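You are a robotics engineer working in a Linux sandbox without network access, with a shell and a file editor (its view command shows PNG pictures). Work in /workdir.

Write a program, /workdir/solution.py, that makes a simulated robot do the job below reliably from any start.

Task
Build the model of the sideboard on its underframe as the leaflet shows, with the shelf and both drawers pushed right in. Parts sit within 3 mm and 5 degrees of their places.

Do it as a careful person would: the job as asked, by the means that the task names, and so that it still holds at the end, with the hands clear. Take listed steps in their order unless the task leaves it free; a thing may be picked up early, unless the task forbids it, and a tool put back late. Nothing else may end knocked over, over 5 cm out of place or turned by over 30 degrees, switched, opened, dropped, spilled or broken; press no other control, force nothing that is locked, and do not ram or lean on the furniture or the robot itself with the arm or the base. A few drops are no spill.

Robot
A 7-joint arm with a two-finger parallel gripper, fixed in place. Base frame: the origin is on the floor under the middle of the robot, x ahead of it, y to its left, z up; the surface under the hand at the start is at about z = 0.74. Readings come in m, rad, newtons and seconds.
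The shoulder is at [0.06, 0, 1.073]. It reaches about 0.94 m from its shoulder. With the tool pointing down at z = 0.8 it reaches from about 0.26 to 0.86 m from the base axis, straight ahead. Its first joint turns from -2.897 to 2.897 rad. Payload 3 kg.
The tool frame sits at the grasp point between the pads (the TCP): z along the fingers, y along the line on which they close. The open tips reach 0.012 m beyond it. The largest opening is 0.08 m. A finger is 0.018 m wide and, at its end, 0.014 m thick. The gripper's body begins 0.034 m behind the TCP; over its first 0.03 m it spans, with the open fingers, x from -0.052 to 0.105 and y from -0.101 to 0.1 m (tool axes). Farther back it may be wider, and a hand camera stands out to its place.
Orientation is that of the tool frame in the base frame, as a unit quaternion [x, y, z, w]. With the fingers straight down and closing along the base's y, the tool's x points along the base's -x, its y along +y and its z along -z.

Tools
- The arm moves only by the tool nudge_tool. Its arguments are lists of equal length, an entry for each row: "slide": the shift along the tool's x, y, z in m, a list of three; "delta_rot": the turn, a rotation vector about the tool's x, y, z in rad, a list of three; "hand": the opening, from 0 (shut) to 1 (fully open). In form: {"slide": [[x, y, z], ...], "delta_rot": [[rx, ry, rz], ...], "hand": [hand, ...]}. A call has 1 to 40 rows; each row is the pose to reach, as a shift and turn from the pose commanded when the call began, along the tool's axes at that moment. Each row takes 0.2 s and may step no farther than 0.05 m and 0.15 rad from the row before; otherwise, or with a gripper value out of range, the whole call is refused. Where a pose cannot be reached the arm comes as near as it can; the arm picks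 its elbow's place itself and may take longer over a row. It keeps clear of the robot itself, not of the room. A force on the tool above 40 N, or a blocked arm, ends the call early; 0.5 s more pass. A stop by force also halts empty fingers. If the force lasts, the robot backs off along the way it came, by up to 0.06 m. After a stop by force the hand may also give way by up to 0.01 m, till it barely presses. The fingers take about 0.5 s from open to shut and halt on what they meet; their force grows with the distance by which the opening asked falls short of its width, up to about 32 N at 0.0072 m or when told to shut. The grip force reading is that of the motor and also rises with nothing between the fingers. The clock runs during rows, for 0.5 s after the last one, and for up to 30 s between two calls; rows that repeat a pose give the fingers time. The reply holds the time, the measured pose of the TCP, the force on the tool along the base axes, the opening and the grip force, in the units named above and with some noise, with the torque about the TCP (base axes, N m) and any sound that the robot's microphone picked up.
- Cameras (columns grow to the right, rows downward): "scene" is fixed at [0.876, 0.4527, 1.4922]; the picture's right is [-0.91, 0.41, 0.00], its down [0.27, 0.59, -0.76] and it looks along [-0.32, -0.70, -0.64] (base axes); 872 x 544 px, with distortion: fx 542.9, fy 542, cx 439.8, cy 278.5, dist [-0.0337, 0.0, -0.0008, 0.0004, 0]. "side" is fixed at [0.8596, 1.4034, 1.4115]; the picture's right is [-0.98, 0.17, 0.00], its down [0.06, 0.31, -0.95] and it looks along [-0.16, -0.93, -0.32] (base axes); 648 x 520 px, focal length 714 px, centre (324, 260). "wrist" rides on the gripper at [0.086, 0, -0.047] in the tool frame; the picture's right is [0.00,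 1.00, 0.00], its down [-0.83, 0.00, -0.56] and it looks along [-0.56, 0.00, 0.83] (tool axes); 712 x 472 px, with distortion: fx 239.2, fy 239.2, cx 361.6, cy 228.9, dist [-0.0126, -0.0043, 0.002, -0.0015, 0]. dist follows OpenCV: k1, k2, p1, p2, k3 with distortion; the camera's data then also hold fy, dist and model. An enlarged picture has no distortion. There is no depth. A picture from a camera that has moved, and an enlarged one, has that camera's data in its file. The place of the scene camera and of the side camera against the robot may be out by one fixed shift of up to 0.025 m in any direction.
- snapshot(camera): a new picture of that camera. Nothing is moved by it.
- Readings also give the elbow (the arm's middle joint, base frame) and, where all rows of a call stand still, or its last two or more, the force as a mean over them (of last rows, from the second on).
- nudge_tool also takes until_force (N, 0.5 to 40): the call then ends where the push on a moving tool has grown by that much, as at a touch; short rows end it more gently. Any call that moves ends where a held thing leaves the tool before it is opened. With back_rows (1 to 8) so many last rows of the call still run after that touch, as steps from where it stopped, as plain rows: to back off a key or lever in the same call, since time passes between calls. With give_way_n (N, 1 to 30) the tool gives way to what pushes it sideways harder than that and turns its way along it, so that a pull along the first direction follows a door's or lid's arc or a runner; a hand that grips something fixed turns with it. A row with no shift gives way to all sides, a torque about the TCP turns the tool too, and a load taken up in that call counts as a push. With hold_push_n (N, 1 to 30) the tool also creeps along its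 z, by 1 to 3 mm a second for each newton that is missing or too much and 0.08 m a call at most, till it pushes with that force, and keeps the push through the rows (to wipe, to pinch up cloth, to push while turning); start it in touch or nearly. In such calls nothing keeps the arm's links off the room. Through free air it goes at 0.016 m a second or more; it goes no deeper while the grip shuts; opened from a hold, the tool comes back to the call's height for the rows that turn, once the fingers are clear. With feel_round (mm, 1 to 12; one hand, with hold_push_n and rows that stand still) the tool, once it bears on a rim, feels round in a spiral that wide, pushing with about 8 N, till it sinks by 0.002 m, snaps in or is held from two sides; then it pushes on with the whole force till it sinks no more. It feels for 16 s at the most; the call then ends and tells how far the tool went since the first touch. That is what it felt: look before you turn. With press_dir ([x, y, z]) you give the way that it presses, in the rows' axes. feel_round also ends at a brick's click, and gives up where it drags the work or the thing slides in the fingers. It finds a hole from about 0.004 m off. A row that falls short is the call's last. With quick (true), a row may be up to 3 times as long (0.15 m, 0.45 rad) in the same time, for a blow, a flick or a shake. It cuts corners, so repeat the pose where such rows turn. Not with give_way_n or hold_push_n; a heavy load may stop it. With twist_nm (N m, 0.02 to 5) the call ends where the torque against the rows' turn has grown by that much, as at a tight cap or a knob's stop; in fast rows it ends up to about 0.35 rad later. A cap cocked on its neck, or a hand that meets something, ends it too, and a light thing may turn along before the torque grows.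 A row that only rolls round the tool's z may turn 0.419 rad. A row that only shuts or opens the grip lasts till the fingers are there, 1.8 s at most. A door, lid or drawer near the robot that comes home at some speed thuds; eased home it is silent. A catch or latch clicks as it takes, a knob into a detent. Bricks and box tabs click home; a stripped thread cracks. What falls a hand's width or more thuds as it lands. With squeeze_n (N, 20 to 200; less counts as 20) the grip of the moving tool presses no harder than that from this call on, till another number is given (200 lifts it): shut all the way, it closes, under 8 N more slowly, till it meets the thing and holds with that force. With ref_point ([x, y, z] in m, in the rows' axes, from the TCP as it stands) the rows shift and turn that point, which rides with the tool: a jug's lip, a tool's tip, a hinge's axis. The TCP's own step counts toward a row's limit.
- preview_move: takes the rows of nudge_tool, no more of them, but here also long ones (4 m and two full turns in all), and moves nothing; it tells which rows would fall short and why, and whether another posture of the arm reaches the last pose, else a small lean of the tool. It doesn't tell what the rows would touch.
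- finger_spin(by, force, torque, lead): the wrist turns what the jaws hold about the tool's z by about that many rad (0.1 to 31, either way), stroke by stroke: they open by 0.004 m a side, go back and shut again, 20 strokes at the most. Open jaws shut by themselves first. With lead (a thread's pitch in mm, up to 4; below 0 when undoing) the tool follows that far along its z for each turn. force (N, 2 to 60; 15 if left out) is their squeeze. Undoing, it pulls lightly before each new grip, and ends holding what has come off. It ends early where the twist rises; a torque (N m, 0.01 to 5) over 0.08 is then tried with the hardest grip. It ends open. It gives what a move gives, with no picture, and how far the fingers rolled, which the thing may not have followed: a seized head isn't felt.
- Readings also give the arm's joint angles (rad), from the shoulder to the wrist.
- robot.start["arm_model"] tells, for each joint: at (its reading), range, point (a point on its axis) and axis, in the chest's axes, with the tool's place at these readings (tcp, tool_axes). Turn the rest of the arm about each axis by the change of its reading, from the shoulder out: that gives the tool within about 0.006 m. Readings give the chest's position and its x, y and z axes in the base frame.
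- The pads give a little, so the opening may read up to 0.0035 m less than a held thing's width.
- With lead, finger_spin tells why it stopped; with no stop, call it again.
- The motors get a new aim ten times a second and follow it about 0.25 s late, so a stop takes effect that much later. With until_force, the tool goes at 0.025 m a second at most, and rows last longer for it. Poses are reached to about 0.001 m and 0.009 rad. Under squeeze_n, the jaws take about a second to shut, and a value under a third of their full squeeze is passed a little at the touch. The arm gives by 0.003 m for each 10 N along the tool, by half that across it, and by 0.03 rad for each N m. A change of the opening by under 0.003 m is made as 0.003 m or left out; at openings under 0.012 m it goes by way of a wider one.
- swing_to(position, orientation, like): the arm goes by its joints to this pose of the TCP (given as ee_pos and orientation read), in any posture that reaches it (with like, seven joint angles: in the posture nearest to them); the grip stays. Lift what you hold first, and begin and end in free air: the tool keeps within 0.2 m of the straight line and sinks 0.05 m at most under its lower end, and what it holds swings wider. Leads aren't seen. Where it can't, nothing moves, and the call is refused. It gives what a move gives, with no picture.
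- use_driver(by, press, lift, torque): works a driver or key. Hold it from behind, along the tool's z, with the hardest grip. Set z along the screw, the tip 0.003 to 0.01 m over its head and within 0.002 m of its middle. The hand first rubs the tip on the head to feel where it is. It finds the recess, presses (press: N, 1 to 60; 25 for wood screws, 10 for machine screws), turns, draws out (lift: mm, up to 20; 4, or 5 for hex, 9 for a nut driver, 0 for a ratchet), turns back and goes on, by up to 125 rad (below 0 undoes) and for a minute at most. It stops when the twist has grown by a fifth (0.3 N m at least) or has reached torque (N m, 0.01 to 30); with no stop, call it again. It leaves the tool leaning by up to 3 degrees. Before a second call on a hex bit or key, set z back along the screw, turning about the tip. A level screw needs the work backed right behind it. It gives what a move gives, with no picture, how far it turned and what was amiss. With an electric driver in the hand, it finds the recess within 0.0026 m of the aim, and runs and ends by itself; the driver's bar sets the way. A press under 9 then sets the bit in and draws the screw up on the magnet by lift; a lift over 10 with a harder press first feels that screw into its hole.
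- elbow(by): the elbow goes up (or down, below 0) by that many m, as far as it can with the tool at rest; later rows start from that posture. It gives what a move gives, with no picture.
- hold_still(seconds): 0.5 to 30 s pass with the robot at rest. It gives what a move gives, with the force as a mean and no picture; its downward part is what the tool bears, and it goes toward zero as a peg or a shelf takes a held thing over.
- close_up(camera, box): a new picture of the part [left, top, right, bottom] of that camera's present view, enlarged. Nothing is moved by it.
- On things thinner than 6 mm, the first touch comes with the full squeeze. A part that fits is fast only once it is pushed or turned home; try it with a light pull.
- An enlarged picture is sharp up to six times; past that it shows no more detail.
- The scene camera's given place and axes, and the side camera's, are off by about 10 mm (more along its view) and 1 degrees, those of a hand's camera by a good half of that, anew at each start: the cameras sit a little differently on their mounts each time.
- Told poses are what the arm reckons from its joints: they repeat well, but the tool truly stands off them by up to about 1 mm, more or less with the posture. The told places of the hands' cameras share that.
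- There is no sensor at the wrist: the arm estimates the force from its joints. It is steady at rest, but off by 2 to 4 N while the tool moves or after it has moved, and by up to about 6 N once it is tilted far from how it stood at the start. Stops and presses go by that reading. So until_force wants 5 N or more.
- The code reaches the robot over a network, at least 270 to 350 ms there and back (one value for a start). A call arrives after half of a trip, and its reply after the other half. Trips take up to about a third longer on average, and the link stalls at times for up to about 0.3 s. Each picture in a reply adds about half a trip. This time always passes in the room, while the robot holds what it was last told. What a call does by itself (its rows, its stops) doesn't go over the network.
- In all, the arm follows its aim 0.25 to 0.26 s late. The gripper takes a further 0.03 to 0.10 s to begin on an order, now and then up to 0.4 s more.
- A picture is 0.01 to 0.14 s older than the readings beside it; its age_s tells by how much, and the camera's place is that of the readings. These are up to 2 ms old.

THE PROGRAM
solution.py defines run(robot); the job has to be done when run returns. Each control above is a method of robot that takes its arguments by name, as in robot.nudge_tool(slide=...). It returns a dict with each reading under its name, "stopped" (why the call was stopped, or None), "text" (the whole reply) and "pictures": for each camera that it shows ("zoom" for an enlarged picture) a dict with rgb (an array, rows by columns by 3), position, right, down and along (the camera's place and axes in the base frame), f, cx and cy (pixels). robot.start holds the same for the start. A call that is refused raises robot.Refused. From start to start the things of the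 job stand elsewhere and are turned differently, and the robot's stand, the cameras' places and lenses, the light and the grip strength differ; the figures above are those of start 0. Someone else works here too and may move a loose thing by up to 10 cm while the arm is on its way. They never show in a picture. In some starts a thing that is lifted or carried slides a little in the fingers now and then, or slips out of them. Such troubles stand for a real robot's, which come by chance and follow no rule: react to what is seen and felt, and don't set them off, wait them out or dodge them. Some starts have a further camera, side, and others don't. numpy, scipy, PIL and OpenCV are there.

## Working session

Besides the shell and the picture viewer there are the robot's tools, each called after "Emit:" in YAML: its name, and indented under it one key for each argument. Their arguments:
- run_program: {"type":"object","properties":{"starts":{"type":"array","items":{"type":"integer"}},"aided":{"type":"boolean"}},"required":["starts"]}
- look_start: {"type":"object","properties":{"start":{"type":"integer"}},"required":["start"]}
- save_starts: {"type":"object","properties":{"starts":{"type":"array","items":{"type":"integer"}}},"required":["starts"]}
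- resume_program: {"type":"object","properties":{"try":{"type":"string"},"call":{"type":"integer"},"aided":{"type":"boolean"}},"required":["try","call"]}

Start 0 reads:
time: 0.0
ee_pos: [0.35, -0.3357, 1.0399]
orientation: [0.0, 1.0, 0.0, -0.001]
force: [0.0, 0.0, 0.0]
torque: [0.0, 0.0, 0.0]
gripper_width: 0.0801
finger_force: 0.0
joint angles: [0.211, -0.52, -1.004, 2.431, -0.499, 1.068, -0.469]
elbow: [-0.0407, -0.0931, 1.369]
chest position: [0.0001, 0.0, 1.0731]
chest axes: [[1.0, 0.0, 0.0], [0.0, 1.0, 0.0], [0.0, 0.0, 1.0]]
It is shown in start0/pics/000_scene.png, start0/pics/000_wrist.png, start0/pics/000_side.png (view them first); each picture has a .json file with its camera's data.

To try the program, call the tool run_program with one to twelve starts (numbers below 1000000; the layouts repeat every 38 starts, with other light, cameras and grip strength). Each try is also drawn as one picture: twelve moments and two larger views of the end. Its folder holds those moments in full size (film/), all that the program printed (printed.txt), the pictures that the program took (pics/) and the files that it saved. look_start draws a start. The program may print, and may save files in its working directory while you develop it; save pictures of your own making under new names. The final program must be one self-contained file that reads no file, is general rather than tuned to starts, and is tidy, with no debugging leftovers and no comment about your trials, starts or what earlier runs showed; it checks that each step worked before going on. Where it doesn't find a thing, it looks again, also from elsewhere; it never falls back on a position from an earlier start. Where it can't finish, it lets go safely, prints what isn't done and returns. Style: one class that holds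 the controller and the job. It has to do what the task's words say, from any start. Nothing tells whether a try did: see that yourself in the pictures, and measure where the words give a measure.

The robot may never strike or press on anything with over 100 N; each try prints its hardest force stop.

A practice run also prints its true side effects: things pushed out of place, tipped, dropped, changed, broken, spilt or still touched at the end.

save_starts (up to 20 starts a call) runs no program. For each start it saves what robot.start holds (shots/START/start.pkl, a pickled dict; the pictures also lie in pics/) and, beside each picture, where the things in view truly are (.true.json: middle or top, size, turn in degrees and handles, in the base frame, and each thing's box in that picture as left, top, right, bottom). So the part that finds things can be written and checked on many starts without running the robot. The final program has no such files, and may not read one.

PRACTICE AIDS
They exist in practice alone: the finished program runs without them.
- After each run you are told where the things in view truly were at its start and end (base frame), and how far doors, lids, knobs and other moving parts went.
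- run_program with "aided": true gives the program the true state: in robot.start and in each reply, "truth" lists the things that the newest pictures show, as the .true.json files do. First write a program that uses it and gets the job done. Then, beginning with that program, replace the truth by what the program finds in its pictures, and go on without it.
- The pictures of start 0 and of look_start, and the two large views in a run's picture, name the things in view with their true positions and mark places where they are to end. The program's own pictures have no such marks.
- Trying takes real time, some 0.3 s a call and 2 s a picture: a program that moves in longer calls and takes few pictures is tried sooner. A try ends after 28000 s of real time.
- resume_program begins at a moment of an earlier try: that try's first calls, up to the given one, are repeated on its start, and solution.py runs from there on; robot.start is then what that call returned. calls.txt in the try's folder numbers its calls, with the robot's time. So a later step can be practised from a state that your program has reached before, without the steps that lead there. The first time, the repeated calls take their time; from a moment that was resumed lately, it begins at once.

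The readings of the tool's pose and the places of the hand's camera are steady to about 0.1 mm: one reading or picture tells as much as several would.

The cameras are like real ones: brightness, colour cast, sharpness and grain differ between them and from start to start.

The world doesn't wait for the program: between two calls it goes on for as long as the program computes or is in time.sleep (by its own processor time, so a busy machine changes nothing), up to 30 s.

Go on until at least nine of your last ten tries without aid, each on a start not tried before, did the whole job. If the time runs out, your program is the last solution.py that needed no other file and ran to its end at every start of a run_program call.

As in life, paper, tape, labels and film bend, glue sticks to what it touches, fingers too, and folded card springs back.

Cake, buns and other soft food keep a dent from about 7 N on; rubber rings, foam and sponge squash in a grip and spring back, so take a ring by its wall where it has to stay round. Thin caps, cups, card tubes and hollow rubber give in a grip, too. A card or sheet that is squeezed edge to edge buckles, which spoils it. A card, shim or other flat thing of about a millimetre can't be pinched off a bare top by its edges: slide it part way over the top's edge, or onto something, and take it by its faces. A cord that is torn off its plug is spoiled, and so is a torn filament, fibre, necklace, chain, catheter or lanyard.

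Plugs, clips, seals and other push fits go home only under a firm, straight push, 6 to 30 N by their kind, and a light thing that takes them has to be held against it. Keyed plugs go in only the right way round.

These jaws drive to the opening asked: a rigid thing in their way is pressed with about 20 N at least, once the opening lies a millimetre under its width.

```bash
cd /workdir; ls -laR . | head -50; cat start0/pics/*.json; nproc; python3 -V; pip list 2>/dev/null | head -50
```

```text
.:
total 16
drwxr-xr-x  4 agent agent 4096 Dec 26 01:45 .
drwxr-xr-x 22 root  root  4096 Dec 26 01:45 ..
drwxr-xr-x  2 agent agent 4096 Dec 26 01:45 pics
drwxr-xr-x  3 agent agent 4096 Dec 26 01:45 start0

./pics:
total 8
drwxr-xr-x 2 agent agent 4096 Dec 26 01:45 .
drwxr-xr-x 4 agent agent 4096 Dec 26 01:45 ..

./start0:
total 12
drwxr-xr-x 3 agent agent 4096 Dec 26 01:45 .
drwxr-xr-x 4 agent agent 4096 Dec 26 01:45 ..
drwxr-xr-x 2 agent agent 4096 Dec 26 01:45 pics

./start0/pics:
total 1712
drwxr-xr-x 2 agent agent   4096 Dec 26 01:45 .
drwxr-xr-x 3 agent agent   4096 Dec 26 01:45 ..
-rw-r--r-- 1 agent agent    273 Jan  1  1970 000_scene.json
-rw-r--r-- 1 agent agent 642565 Jan  1  1970 000_scene.png
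-rw-r--r-- 1 agent agent    198 Jan  1  1970 000_side.json
-rw-r--r-- 1 agent agent 561104 Jan  1  1970 000_side.png
-rw-r--r-- 1 agent agent    275 Jan  1  1970 000_wrist.json
-rw-r--r-- 1 agent agent 528138 Jan  1  1970 000_wrist.png
{"position": [0.876, 0.4527, 1.4922], "right": [-0.9101, 0.4145, 0.0], "down": [0.2673, 0.5869, -0.7642], "along": [-0.3167, -0.6955, -0.6449], "f": 542.9, "cx": 439.8, "cy": 278.5, "fy": 542.0, "dist": [-0.0337, 0.0, -0.0008, 0.0004, 0], "model": "radial", "age_s": 0.048}{"position": [0.8596, 1.4034, 1.4115], "right": [-0.9848, 0.1737, 0.0], "down": [0.0555, 0.3146, -0.9476], "along": [-0.1646, -0.9332, -0.3195], "f": 714.3, "cx": 324.0, "cy": 260.0, "age_s": 0.041}{"position": [0.2646, -0.3351, 1.0879], "right": [-0.0019, 1.0, -0.0008], "down": [0.8271, 0.002, 0.5621], "along": [0.5621, 0.0004, -0.8271], "f": 239.2, "cx": 361.6, "cy": 228.9, "fy": 239.2, "dist": [-0.0126, -0.0043, 0.002, -0.0015, 0], "model": "radial", "age_s": 0.036}2
Python 3.13.15
```

View /workdir/start0/pics/000_scene.png

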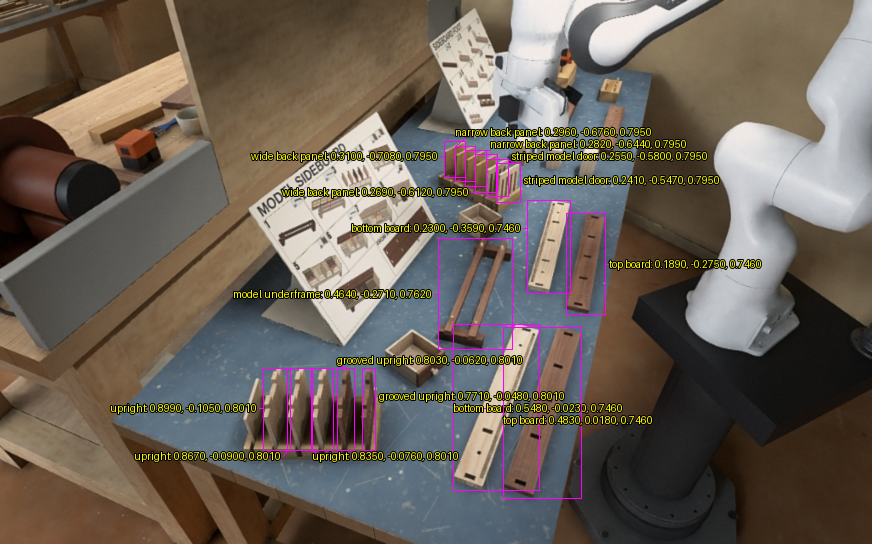

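View /workdir/start0/pics/000_wrist.png

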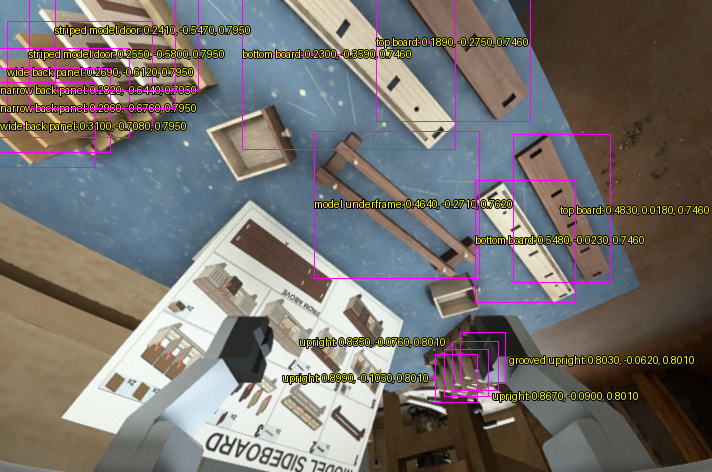

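View /workdir/start0/pics/000_side.png

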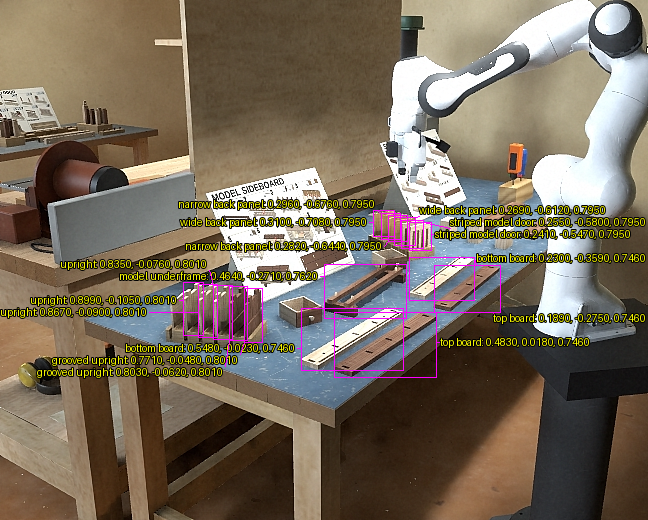

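Emit:
save_starts:
  starts: [0,1,2,3,4,5,6,7,8,9,10,11,12,13,14,15,16,17,18,19]

```text
shots/0: start.pkl, pics/000_scene.true.json, pics/000_wrist.true.json, pics/000_side.true.json
shots/1: start.pkl, pics/000_scene.true.json, pics/000_wrist.true.json, pics/000_side.true.json
shots/2: start.pkl, pics/000_scene.true.json, pics/000_wrist.true.json, pics/000_side.true.json
shots/3: start.pkl, pics/000_scene.true.json, pics/000_wrist.true.json, pics/000_side.true.json
shots/4: start.pkl, pics/000_scene.true.json, pics/000_wrist.true.json, pics/000_side.true.json
shots/5: start.pkl, pics/000_scene.true.json, pics/000_wrist.true.json, pics/000_side.true.json
shots/6: start.pkl, pics/000_scene.true.json, pics/000_wrist.true.json, pics/000_side.true.json
shots/7: start.pkl, pics/000_scene.true.json, pics/000_wrist.true.json, pics/000_side.true.json
shots/8: start.pkl, pics/000_scene.true.json, pics/000_wrist.true.json, pics/000_side.true.json
shots/9: start.pkl, pics/000_scene.true.json, pics/000_wrist.true.json, pics/000_side.true.json
shots/10: start.pkl, pics/000_scene.true.json, pics/000_wrist.true.json, pics/000_side.true.json
shots/11: start.pkl, pics/000_scene.true.json, pics/000_wrist.true.json, pics/000_side.true.json
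shots/12: start.pkl, pics/000_scene.true.json, pics/000_wrist.true.json, pics/000_side.true.json
shots/13: start.pkl, pics/000_scene.true.json, pics/000_wrist.true.json, pics/000_side.true.json
shots/14: start.pkl, pics/000_scene.true.json, pics/000_wrist.true.json, pics/000_side.true.json
shots/15: start.pkl, pics/000_scene.true.json, pics/000_wrist.true.json, pics/000_side.true.json
shots/16: start.pkl, pics/000_scene.true.json, pics/000_wrist.true.json, pics/000_side.true.json
shots/17: start.pkl, pics/000_scene.true.json, pics/000_wrist.true.json, pics/000_side.true.json
shots/18: start.pkl, pics/000_scene.true.json, pics/000_wrist.true.json, pics/000_side.true.json
shots/19: start.pkl, pics/000_scene.true.json, pics/000_wrist.true.json, pics/000_side.true.json
```

```bash
cd /workdir; ls -R shots | head -40; cat shots/0/pics/*scene*.true.json; python3 -c "
import pickle
s=pickle.load(open('shots/0/start.pkl','rb'))
for k,v in s.items():
    if k!='pictures': print(k,':',v)
"; python3 -c "import cv2,scipy,numpy;print(cv2.__version__,scipy.__version__,numpy.__version__)"; free -g; which gcc g++ cc; python3 -c "import numba"; python3 -c "import torch"; python3 -c "import sklearn"; python3 -c "import matplotlib"
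```

```text
shots:
0
1
10
11
12
13
14
15
16
17
18
19
2
3
4
5
6
7
8
9

shots/0:
pics
start.pkl

shots/0/pics:
000_scene.json
000_scene.png
000_scene.true.json
000_side.json
000_side.png
000_side.true.json
000_wrist.json
000_wrist.png
000_wrist.true.json

shots/1:
pics
start.pkl
{"time_s": 0.0, "things": [{"name": "model underframe", "centre": [0.464, -0.271, 0.762], "size": [0.3, 0.084, 0.044], "yaw": 49.0, "tilt": 0, "foot_top_z": [0.74, 0.784], "box": [438, 238, 512, 349]}, {"name": "bottom board", "centre": [0.548, -0.023, 0.746], "size": [0.342, 0.045, 0.011], "yaw": -136.0, "tilt": 0, "foot_top_z": [0.74, 0.751], "box": [453, 324, 539, 490]}, {"name": "top board", "centre": [0.483, 0.018, 0.746], "size": [0.348, 0.045, 0.011], "yaw": -137.0, "tilt": 0, "foot_top_z": [0.74, 0.751], "box": [503, 327, 581, 498]}, {"name": "bottom board", "centre": [0.23, -0.359, 0.746], "size": [0.342, 0.045, 0.011], "yaw": 48.0, "tilt": 0, "foot_top_z": [0.74, 0.751], "box": [527, 200, 570, 293]}, {"name": "top board", "centre": [0.189, -0.275, 0.746], "size": [0.348, 0.045, 0.011], "yaw": -132.0, "tilt": 0, "foot_top_z": [0.74, 0.751], "box": [566, 213, 605, 314]}, {"name": "upright", "centre": [0.835, -0.076, 0.801], "size": [0.007, 0.09, 0.107], "yaw": 156.0, "tilt": 0, "foot_top_z": [0.748, 0.855], "box": [312, 368, 333, 450]}, {"name": "upright", "centre": [0.867, -0.09, 0.801], "size": [0.007, 0.09, 0.107], "yaw": 156.0, "tilt": 0, "foot_top_z": [0.748, 0.855], "box": [287, 368, 311, 450]}, {"name": "grooved upright", "centre": [0.771, -0.048, 0.801], "size": [0.007, 0.09, 0.107], "yaw": 156.0, "tilt": 0, "foot_top_z": [0.748, 0.855], "box": [362, 368, 375, 450]}, {"name": "grooved upright", "centre": [0.803, -0.062, 0.801], "size": [0.007, 0.09, 0.107], "yaw": 156.0, "tilt": 0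, "foot_top_z": [0.748, 0.855], "box": [337, 368, 354, 450]}, {"name": "upright", "centre": [0.899, -0.105, 0.801], "size": [0.007, 0.09, 0.107], "yaw": 156.0, "tilt": 0, "foot_top_z": [0.748, 0.855], "box": [263, 368, 290, 450]}, {"name": "wide back panel", "centre": [0.269, -0.612, 0.795], "size": [0.077, 0.005, 0.094], "yaw": -157.0, "tilt": 0, "foot_top_z": [0.748, 0.842], "box": [475, 154, 497, 192]}, {"name": "narrow back panel", "centre": [0.282, -0.644, 0.795], "size": [0.07, 0.005, 0.094], "yaw": -157.0, "tilt": 0, "foot_top_z": [0.748, 0.842], "box": [465, 150, 486, 186]}, {"name": "narrow back panel", "centre": [0.296, -0.676, 0.795], "size": [0.07, 0.005, 0.094], "yaw": -157.0, "tilt": 0, "foot_top_z": [0.748, 0.842], "box": [455, 146, 475, 181]}, {"name": "wide back panel", "centre": [0.31, -0.708, 0.795], "size": [0.077, 0.005, 0.094], "yaw": -157.0, "tilt": 0, "foot_top_z": [0.748, 0.842], "box": [444, 141, 465, 177]}, {"name": "striped model door", "centre": [0.241, -0.547, 0.795], "size": [0.077, 0.005, 0.094], "yaw": -157.0, "tilt": 0, "foot_top_z": [0.748, 0.842], "box": [496, 163, 520, 202]}, {"name": "striped model door", "centre": [0.255, -0.58, 0.795], "size": [0.077, 0.005, 0.094], "yaw": -157.0, "tilt": 0, "foot_top_z": [0.748, 0.842], "box": [486, 159, 508, 196]}]}stopped : None
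text : time: 0.0
ee_pos: [0.35, -0.3357, 1.0399]
orientation: [0.0, 1.0, 0.0, -0.001]
force: [0.0, 0.0, 0.0]
torque: [0.0, 0.0, 0.0]
gripper_width: 0.0801
finger_force: 0.0
joint angles: [0.211, -0.52, -1.004, 2.431, -0.499, 1.068, -0.469]
elbow: [-0.0407, -0.0931, 1.369]
chest position: [0.0001, 0.0, 1.0731]
chest axes: [[1.0, 0.0, 0.0], [0.0, 1.0, 0.0], [0.0, 0.0, 1.0]]
time : 0.0
ee_pos : [0.35, -0.3357, 1.0399]
orientation : [0.0, 1.0, 0.0, -0.001]
force : [0.0, 0.0, 0.0]
torque : [0.0, 0.0, 0.0]
gripper_width : 0.0801
finger_force : 0.0
joint angles : [0.211, -0.52, -1.004, 2.431, -0.499, 1.068, -0.469]
elbow : [-0.0407, -0.0931, 1.369]
chest position : [0.0001, 0.0, 1.0731]
chest axes : [[1.0, 0.0, 0.0], [0.0, 1.0, 0.0], [0.0, 0.0, 1.0]]
arm_model : {'at': [0.21049, -0.52011, -1.00374, 2.43055, -0.49969, 1.06797, -0.46967], 'range': [[-2.86234, 2.86234], [-1.72788, 1.72788], [-2.86234, 2.86234], [0.10472, 3.03687], [-2.86234, 2.86234], [-0.57596, 3.12414], [-3.64774, 2.07694]], 'point': [[0.06, 0.0, 0.0], [0.06, 0.0, 0.0], [-0.0936, -0.0328, 0.2742], [-0.0414, -0.0928, 0.2962], [0.2717, -0.296, 0.174], [0.2717, -0.296, 0.174], [0.3501, -0.3357, 0.0669]], 'axis': [[0.0, 0.0, 1.0], [-0.209, 0.9779, 0.0], [-0.486, -0.1039, 0.8678], [0.6035, 0.6783, 0.4192], [0.7808, -0.396, -0.4833], [0.4522, 0.8919, -0.0003], [-0.0016, 0.0005, -1.0]], 'slides': [False, False, False, False, False, False, False], 'tcp': [0.3499, -0.3357, -0.0331], 'tool_axes': [[-1.0, -0.0005, 0.0016], [-0.0005, 1.0, 0.0005], [-0.0016, 0.0005, -1.0]]}
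4.12.0 1.16.1 2.3.5
               total        used        free      shared  buff/cache   available
Mem:               3           0           3           0           0           3
Swap:              0           0           0which: no gcc in (/usr/local/sbin:/usr/local/bin:/usr/sbin:/usr/bin:/sbin:/bin)
which: no g++ in (/usr/local/sbin:/usr/local/bin:/usr/sbin:/usr/bin:/sbin:/bin)
which: no cc in (/usr/local/sbin:/usr/local/bin:/usr/sbin:/usr/bin:/sbin:/bin)
Traceback (most recent call last):
  File "<string>", line 1, in <module>
    import numba
ModuleNotFoundError: No module named 'numba'
Traceback (most recent call last):
  File "<string>", line 1, in <module>
    import torch
ModuleNotFoundError: No module named 'torch'
Traceback (most recent call last):
  File "<string>", line 1, in <module>
    import sklearn
ModuleNotFoundError: No module named 'sklearn'
Traceback (most recent call last):
  File "<string>", line 1, in <module>
    import matplotlib
ModuleNotFoundError: No module named 'matplotlib'
```

Emit:
save_starts:
  starts: [20,21,22,23,24,25,26,27,28,29,30,31,32,33,34,35,36,37]

```text
shots/20: start.pkl, pics/000_scene.true.json, pics/000_wrist.true.json, pics/000_side.true.json
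shots/21: start.pkl, pics/000_scene.true.json, pics/000_wrist.true.json, pics/000_side.true.json
shots/22: start.pkl, pics/000_scene.true.json, pics/000_wrist.true.json, pics/000_side.true.json
shots/23: start.pkl, pics/000_scene.true.json, pics/000_wrist.true.json, pics/000_side.true.json
shots/24: start.pkl, pics/000_scene.true.json, pics/000_wrist.true.json, pics/000_side.true.json
shots/25: start.pkl, pics/000_scene.true.json, pics/000_wrist.true.json, pics/000_side.true.json
shots/26: start.pkl, pics/000_scene.true.json, pics/000_wrist.true.json, pics/000_side.true.json
shots/27: start.pkl, pics/000_scene.true.json, pics/000_wrist.true.json, pics/000_side.true.json
shots/28: start.pkl, pics/000_scene.true.json, pics/000_wrist.true.json, pics/000_side.true.json
shots/29: start.pkl, pics/000_scene.true.json, pics/000_wrist.true.json, pics/000_side.true.json
shots/30: start.pkl, pics/000_scene.true.json, pics/000_wrist.true.json, pics/000_side.true.json
shots/31: start.pkl, pics/000_scene.true.json, pics/000_wrist.true.json, pics/000_side.true.json
shots/32: start.pkl, pics/000_scene.true.json, pics/000_wrist.true.json, pics/000_side.true.json
shots/33: start.pkl, pics/000_scene.true.json, pics/000_wrist.true.json, pics/000_side.true.json
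shots/34: start.pkl, pics/000_scene.true.json, pics/000_wrist.true.json, pics/000_side.true.json
shots/35: start.pkl, pics/000_scene.true.json, pics/000_wrist.true.json, pics/000_side.true.json
shots/36: start.pkl, pics/000_scene.true.json, pics/000_wrist.true.json, pics/000_side.true.json
shots/37: start.pkl, pics/000_scene.true.json, pics/000_wrist.true.json, pics/000_side.true.json
```

```bash
cd /workdir; mkdir -p v; cat > mont.py <<'E'
import sys,cv2,numpy as np
def mont(files,cols,out,scale=1.0,labels=None):
    ims=[cv2.imread(f) if isinstance(f,str) else f for f in files]
    ims=[cv2.resize(i,None,fx=scale,fy=scale,interpolation=cv2.INTER_AREA if scale<1 else cv2.INTER_CUBIC) for i in ims]
    h=max(i.shape[0] for i in ims);w=max(i.shape[1] for i in ims)
    rows=(len(ims)+cols-1)//cols
    M=np.zeros((rows*h,cols*w,3),np.uint8)
    for k,i in enumerate(ims):
        r,c=divmod(k,cols);M[r*h:r*h+i.shape[0],c*w:c*w+i.shape[1]]=i
        if labels: cv2.putText(M,str(labels[k]),(c*w+5,r*h+22),0,0.7,(0,255,255),2)
    cv2.imwrite(out,M)
if __name__=='__main__':
    mont(sys.argv[4:],int(sys.argv[2]),sys.argv[1],float(sys.argv[3]),[f.split('/')[-1][:12] for f in sys.argv[4:]])
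E
python3 -c "
from mont import *
mont([f'shots/{i}/pics/000_scene.png' for i in range(6)],2,'v/a.png',1,list(range(6)))
mont([f'shots/{i}/pics/000_wrist.png' for i in range(6)],2,'v/b.png',1,list(range(6)))
"
```

```text
(no output)
```

View /workdir/v/a.png

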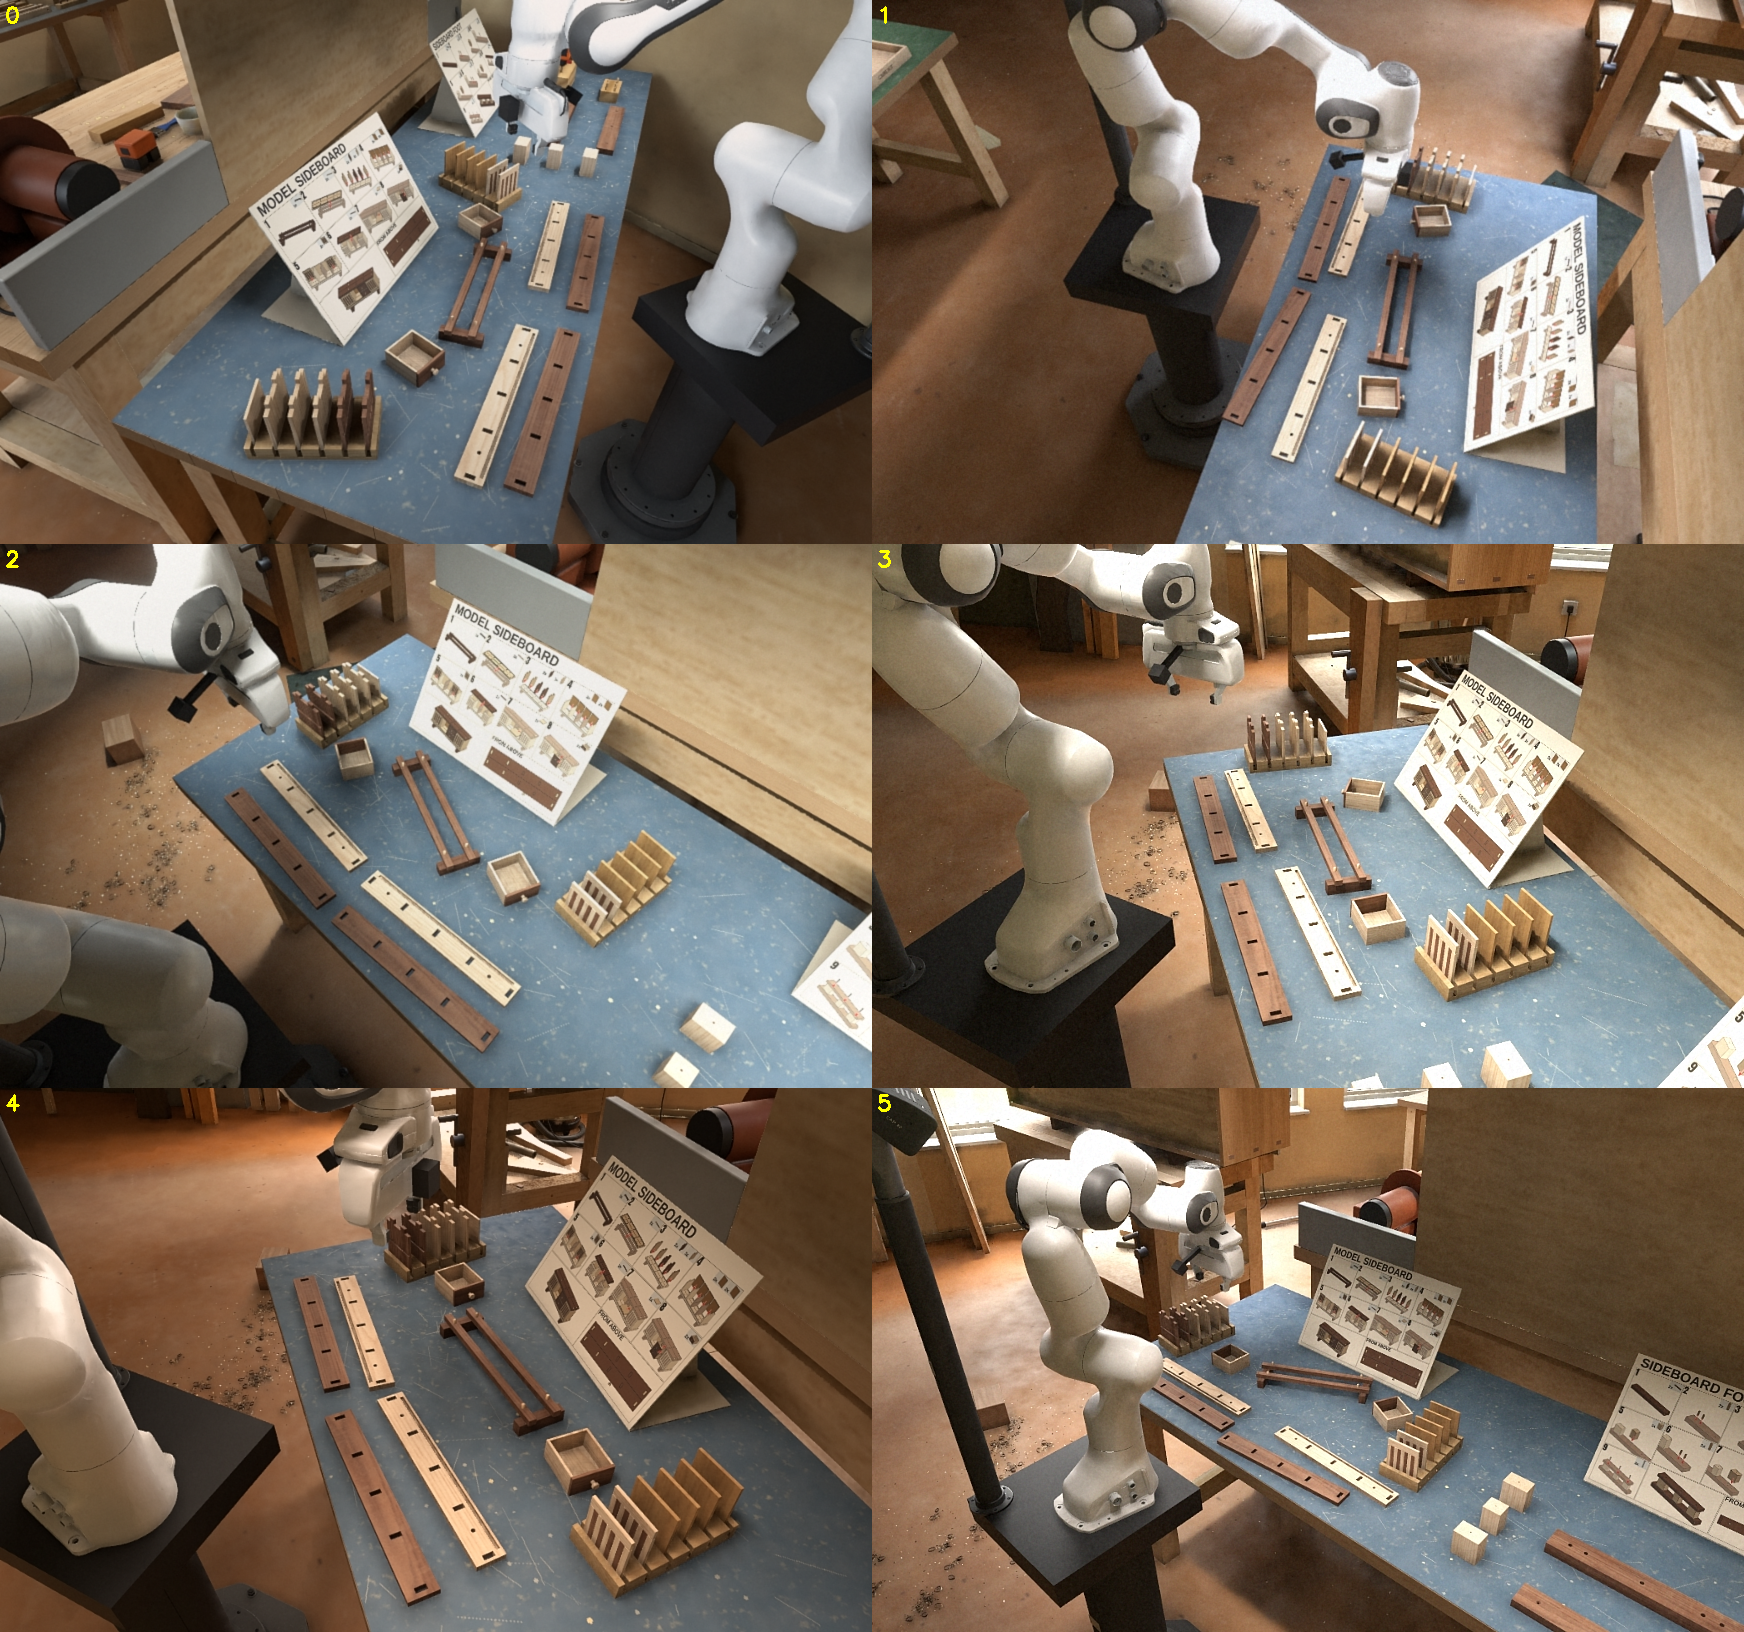

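View /workdir/v/b.png

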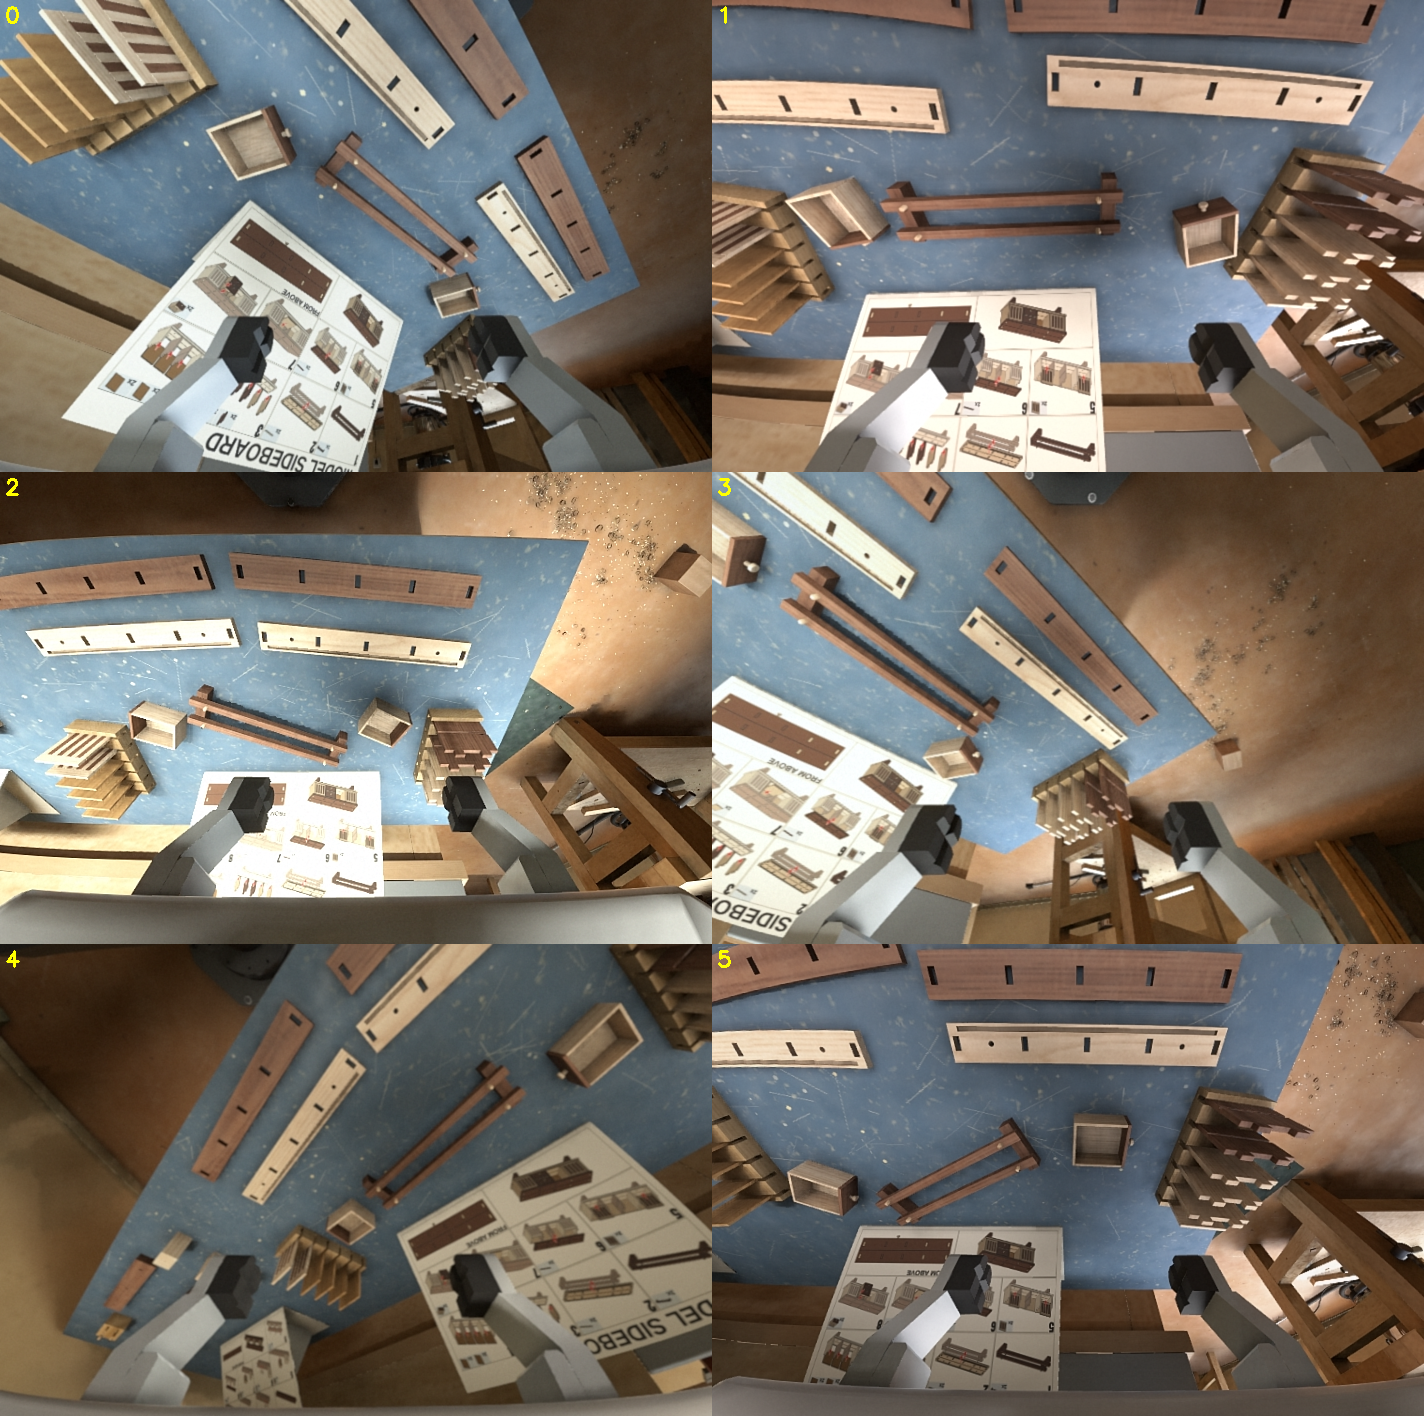

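```bash
cd /workdir; cat > solution.py <<'E'
import numpy as np, cv2
def run(robot):
    for k,v in robot.start.items():
        if k not in('pictures','text','arm_model'): print(k,v)
    boxes=[[400,50,640,290],[430,60,540,160],[510,100,630,200],[410,120,520,220],[490,160,610,260],[470,200,590,290]]
    for b in boxes:
        r=robot.close_up(camera='scene',box=b)
        p=r['pictures']['zoom']
        print({k:(v if k!='rgb' else v.shape) for k,v in p.items()})
        print(r['text'])
E
cat > tr.py <<'E'
import json,glob,sys
for s in range(38):
    th={}
    for f in glob.glob(f'shots/{s}/pics/*.true.json'):
        for t in json.load(open(f))['things']:
            th[(t['name'],tuple(t['centre']))]=t
    if len(sys.argv)>1 and str(s) in sys.argv[1:]:
        for k,t in sorted(th.items()): print(s,{a:b for a,b in t.items() if a!='box'})
    elif len(sys.argv)==1:
        print(s,len(th),[ (t['centre'],t['yaw']) for t in th.values() if 'underf' in t['name']], sorted(set(k[0] for k in th)) if s<2 else '')
E
python3 tr.py; python3 tr.py 1
```

```text
0 16 [([0.464, -0.271, 0.762], 49.0)] ['bottom board', 'grooved upright', 'model underframe', 'narrow back panel', 'striped model door', 'top board', 'upright', 'wide back panel']
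1 16 [([0.552, -0.007, 0.762], -87.0)] ['bottom board', 'grooved upright', 'model underframe', 'narrow back panel', 'striped model door', 'top board', 'upright', 'wide back panel']
2 16 [([0.648, 0.061, 0.762], -114.0)] 
3 16 [([0.487, -0.277, 0.762], -139.0)] 
4 16 [([0.443, 0.48, 0.762], 140.0)] 
5 16 [([0.62, -0.054, 0.762], 117.0)] 
6 16 [([0.435, -0.483, 0.762], 66.0)] 
7 16 [([0.544, -0.03, 0.762], -87.0)] 
8 16 [([0.597, 0.032, 0.762], -79.0)] 
9 16 [([0.485, -0.313, 0.762], -115.0)] 
10 16 [([0.461, -0.285, 0.762], -135.0)] 
11 16 [([0.586, 0.146, 0.762], -108.0)] 
12 16 [([0.455, -0.412, 0.762], -126.0)] 
13 16 [([0.471, 0.468, 0.762], 101.0)] 
14 16 [([0.438, 0.424, 0.762], -42.0)] 
15 16 [([0.481, 0.448, 0.762], -22.0)] 
16 16 [([0.459, -0.375, 0.762], 46.0)] 
17 16 [([0.68, 0.014, 0.762], -97.0)] 
18 16 [([0.591, -0.021, 0.762], -83.0)] 
19 16 [([0.492, 0.319, 0.762], -39.0)] 
20 16 [([0.435, 0.44, 0.762], -19.0)] 
21 16 [([0.358, 0.48, 0.762], -29.0)] 
22 16 [([0.599, -0.091, 0.762], -102.0)] 
23 16 [([0.46, 0.351, 0.762], -39.0)] 
24 16 [([0.661, 0.1, 0.762], -90.0)] 
25 16 [([0.561, 0.338, 0.762], -71.0)] 
26 16 [([0.439, 0.383, 0.762], -52.0)] 
27 16 [([0.518, 0.4, 0.762], 158.0)] 
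28 16 [([0.43, -0.342, 0.762], 35.0)] 
29 16 [([0.517, 0.092, 0.762], -91.0)] 
30 16 [([0.347, 0.484, 0.762], -34.0)] 
31 16 [([0.501, 0.483, 0.762], -24.0)] 
32 16 [([0.61, 0.051, 0.762], 66.0)] 
33 16 [([0.479, -0.161, 0.762], -95.0)] 
34 16 [([0.564, 0.036, 0.762], -64.0)] 
35 16 [([0.539, -0.365, 0.762], -139.0)] 
36 16 [([0.563, 0.086, 0.762], -103.0)] 
37 16 [([0.392, 0.423, 0.762], -38.0)] 
1 {'name': 'bottom board', 'centre': [0.41, 0.226, 0.746], 'size': [0.342, 0.045, 0.011], 'yaw': -92.0, 'tilt': 0, 'foot_top_z': [0.74, 0.751]}
1 {'name': 'bottom board', 'centre': [0.42, -0.233, 0.746], 'size': [0.342, 0.045, 0.011], 'yaw': 86.0, 'tilt': 0, 'foot_top_z': [0.74, 0.751]}
1 {'name': 'grooved upright', 'centre': [0.485, 0.402, 0.801], 'size': [0.007, 0.09, 0.107], 'yaw': 174.0, 'tilt': 0, 'foot_top_z': [0.748, 0.855]}
1 {'name': 'grooved upright', 'centre': [0.52, 0.398, 0.801], 'size': [0.007, 0.09, 0.107], 'yaw': 174.0, 'tilt': 0, 'foot_top_z': [0.748, 0.855]}
1 {'name': 'model underframe', 'centre': [0.552, -0.007, 0.762], 'size': [0.3, 0.084, 0.044], 'yaw': -87.0, 'tilt': 0, 'foot_top_z': [0.74, 0.784]}
1 {'name': 'narrow back panel', 'centre': [0.637, -0.389, 0.795], 'size': [0.07, 0.005, 0.094], 'yaw': -101.0, 'tilt': 0, 'foot_top_z': [0.748, 0.842]}
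1 {'name': 'narrow back panel', 'centre': [0.672, -0.396, 0.795], 'size': [0.07, 0.005, 0.094], 'yaw': -101.0, 'tilt': 0, 'foot_top_z': [0.748, 0.842]}
1 {'name': 'striped model door', 'centre': [0.534, -0.37, 0.795], 'size': [0.077, 0.005, 0.094], 'yaw': -101.0, 'tilt': 0, 'foot_top_z': [0.748, 0.842]}
1 {'name': 'striped model door', 'centre': [0.568, -0.376, 0.795], 'size': [0.077, 0.005, 0.094], 'yaw': -101.0, 'tilt': 0, 'foot_top_z': [0.748, 0.842]}
1 {'name': 'top board', 'centre': [0.315, -0.184, 0.745], 'size': [0.348, 0.045, 0.011], 'yaw': 83.0, 'tilt': 0, 'foot_top_z': [0.74, 0.751]}
1 {'name': 'top board', 'centre': [0.34, 0.195, 0.746], 'size': [0.348, 0.045, 0.011], 'yaw': -90.0, 'tilt': 0, 'foot_top_z': [0.74, 0.751]}
1 {'name': 'upright', 'centre': [0.555, 0.395, 0.801], 'size': [0.007, 0.09, 0.107], 'yaw': 174.0, 'tilt': 0, 'foot_top_z': [0.748, 0.855]}
1 {'name': 'upright', 'centre': [0.59, 0.391, 0.801], 'size': [0.007, 0.09, 0.107], 'yaw': 174.0, 'tilt': 0, 'foot_top_z': [0.748, 0.855]}
1 {'name': 'upright', 'centre': [0.625, 0.388, 0.801], 'size': [0.007, 0.09, 0.107], 'yaw': 174.0, 'tilt': 0, 'foot_top_z': [0.748, 0.855]}
1 {'name': 'wide back panel', 'centre': [0.603, -0.383, 0.795], 'size': [0.077, 0.005, 0.094], 'yaw': -101.0, 'tilt': 0, 'foot_top_z': [0.748, 0.842]}
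1 {'name': 'wide back panel', 'centre': [0.706, -0.403, 0.795], 'size': [0.077, 0.005, 0.094], 'yaw': -101.0, 'tilt': 0, 'foot_top_z': [0.748, 0.842]}
```

Emit:
run_program:
  starts: [2]
  aided: true

```text
start 2: the program ran to its end; ended at 3 s after 6 calls; force stops 0; side effects: none; picture: runs/003_start2/film.png
truly, at the start (base frame, m): model underframe middle [0.648, 0.061, 0.762], turned -114.0 degrees; bottom board middle [0.472, 0.245, 0.745], turned 85.0 degrees; top board middle [0.376, 0.231, 0.746], turned -94.0 degrees; bottom board middle [0.459, -0.133, 0.746], turned 92.0 degrees; top board middle [0.376, -0.153, 0.746], turned -87.0 degrees; upright middle [0.688, 0.419, 0.801], turned 179.0 degrees; upright middle [0.723, 0.418, 0.801], turned 179.0 degrees; grooved upright middle [0.618, 0.421, 0.801], turned 179.0 degrees; grooved upright middle [0.653, 0.42, 0.801], turned 179.0 degrees; upright middle [0.758, 0.418, 0.801], turned 179.0 degrees; wide back panel middle [0.721, -0.312, 0.795], turned -98.0 degrees; narrow back panel middle [0.756, -0.318, 0.795], turned -98.0 degrees; narrow back panel middle [0.79, -0.323, 0.795], turned -98.0 degrees; wide back panel middle [0.825, -0.328, 0.795], turned -98.0 degrees; striped model door middle [0.652, -0.302, 0.795], turned -98.0 degrees; striped model door middle [0.687, -0.307, 0.795], turned -98.0 degrees
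truly, at the end (base frame, m): model underframe middle [0.648, 0.061, 0.762], turned -114.0 degrees; bottom board middle [0.472, 0.245, 0.745], turned 85.0 degrees; top board middle [0.376, 0.231, 0.746], turned -94.0 degrees; bottom board middle [0.459, -0.133, 0.746], turned 92.0 degrees; top board middle [0.376, -0.153, 0.746], turned -87.0 degrees; upright middle [0.688, 0.419, 0.801], turned 179.0 degrees; upright middle [0.723, 0.418, 0.801], turned 179.0 degrees; grooved upright middle [0.618, 0.421, 0.801], turned 179.0 degrees; grooved upright middle [0.653, 0.42, 0.801], turned 179.0 degrees; upright middle [0.758, 0.418, 0.801], turned 179.0 degrees; wide back panel middle [0.721, -0.312, 0.795], turned -98.0 degrees; narrow back panel middle [0.756, -0.318, 0.795], turned -98.0 degrees; narrow back panel middle [0.79, -0.323, 0.795], turned -98.0 degrees; wide back panel middle [0.825, -0.328, 0.795], turned -98.0 degrees; striped model door middle [0.652, -0.302, 0.795], turned -98.0 degrees; striped model door middle [0.687, -0.307, 0.795], turned -98.0 degrees
], 'yaw': -98.0, 'tilt': 0, 'foot_top_z': [0.748, 0.842]}, {'name': 'narrow back panel', 'centre': [0.79, -0.323, 0.795], 'size': [0.07, 0.005, 0.094], 'yaw': -98.0, 'tilt': 0, 'foot_top_z': [0.748, 0.842]}, {'name': 'wide back panel', 'centre': [0.825, -0.328, 0.795], 'size': [0.077, 0.005, 0.094], 'yaw': -98.0, 'tilt': 0, 'foot_top_z': [0.748, 0.842]}, {'name': 'striped model door', 'centre': [0.652, -0.302, 0.795], 'size': [0.077, 0.005, 0.094], 'yaw': -98.0, 'tilt': 0, 'foot_top_z': [0.748, 0.842]}, {'name': 'striped model door', 'centre': [0.687, -0.307, 0.795], 'size': [0.077, 0.005, 0.094], 'yaw': -98.0, 'tilt': 0, 'foot_top_z': [0.748, 0.842]}]
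{'position': array([ 0.1533, -0.4534,  1.6835]), 'right': array([ 0.7021, -0.7121,  0.    ]), 'down': array([-0.5657, -0.5577, -0.6074]), 'along': array([ 0.4325,  0.4264, -0.7944]), 'f': 1259.9, 'cx': 254.0, 'cy': 518.9, 'age_s': 0.02, 'rgb': (545, 872, 3)}
2.25 times; it has an f, cx and cy of its own
{'position': array([ 0.1533, -0.4534,  1.6835]), 'right': array([ 0.7021, -0.7121,  0.    ]), 'down': array([-0.5657, -0.5577, -0.6074]), 'along': array([ 0.4325,  0.4264, -0.7944]), 'f': 3020.8, 'cx': 191.2, 'cy': 1185.4, 'age_s': 0.033, 'rgb': (545, 872, 3)}
5.39 times; it has an f, cx and cy of its own
{'position': array([ 0.1533, -0.4534,  1.6835]), 'right': array([ 0.7021, -0.7121,  0.    ]), 'down': array([-0.5657, -0.5577, -0.6074]), 'along': array([ 0.4325,  0.4264, -0.7944]), 'f': 3020.8, 'cx': -268.9, 'cy': 969.1, 'age_s': 0.023, 'rgb': (545, 872, 3)}
5.39 times; it has an f, cx and cy of its own
{'position': array([ 0.1533, -0.4534,  1.6835]), 'right': array([ 0.7021, -0.7121,  0.    ]), 'down': array([-0.5657, -0.5577, -0.6074]), 'along': array([ 0.4325,  0.4264, -0.7944]), 'f': 3038.8, 'cx': 298.9, 'cy': 862.7, 'age_s': 0.024, 'rgb': (545, 872, 3)}
5.42 times; it has an f, cx and cy of its own
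{'position': array([ 0.1533, -0.4534,  1.6835]), 'right': array([ 0.7021, -0.7121,  0.    ]), 'down': array([-0.5657, -0.5577, -0.6074]), 'along': array([ 0.4325,  0.4264, -0.7944]), 'f': 3036.1, 'cx': -162.6, 'cy': 645.0, 'age_s': 0.034, 'rgb': (545, 872, 3)}
5.42 times; it has an f, cx and cy of its own
{'position': array([ 0.1533, -0.4534,  1.6835]), 'right': array([ 0.7021, -0.7121,  0.    ]), 'down': array([-0.5657, -0.5577, -0.6074]), 'along': array([ 0.4325,  0.4264, -0.7944]), 'f': 3379.6, 'cx': -108.9, 'cy': 475.0, 'age_s': 0.024, 'rgb': (545, 872, 3)}
6.03 times; it has an f, cx and cy of its own
```

```bash
cd /workdir; ls runs/003_start2 runs/003_start2/*/; python3 mont.py v/a.png 2 1 runs/003_start2/pics/*zoom*.png
```

```text
runs/003_start2:
calls.txt
film
film.png
pics
printed.txt
solution.py

runs/003_start2/film/:
00_0s.png
01_0s.png
02_0s.png
03_0s.png
04_0s.png
05_0s.png
06_3s.png
07_3s.png
08_3s.png
09_3s.png
10_3s.png
11_3s.png

runs/003_start2/pics/:
000_scene.json
000_scene.png
000_side.json
000_side.png
000_wrist.json
000_wrist.png
001_zoom.json
001_zoom.png
002_zoom.json
002_zoom.png
003_zoom.json
003_zoom.png
004_zoom.json
004_zoom.png
005_zoom.json
005_zoom.png
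006_zoom.json
006_zoom.png
```

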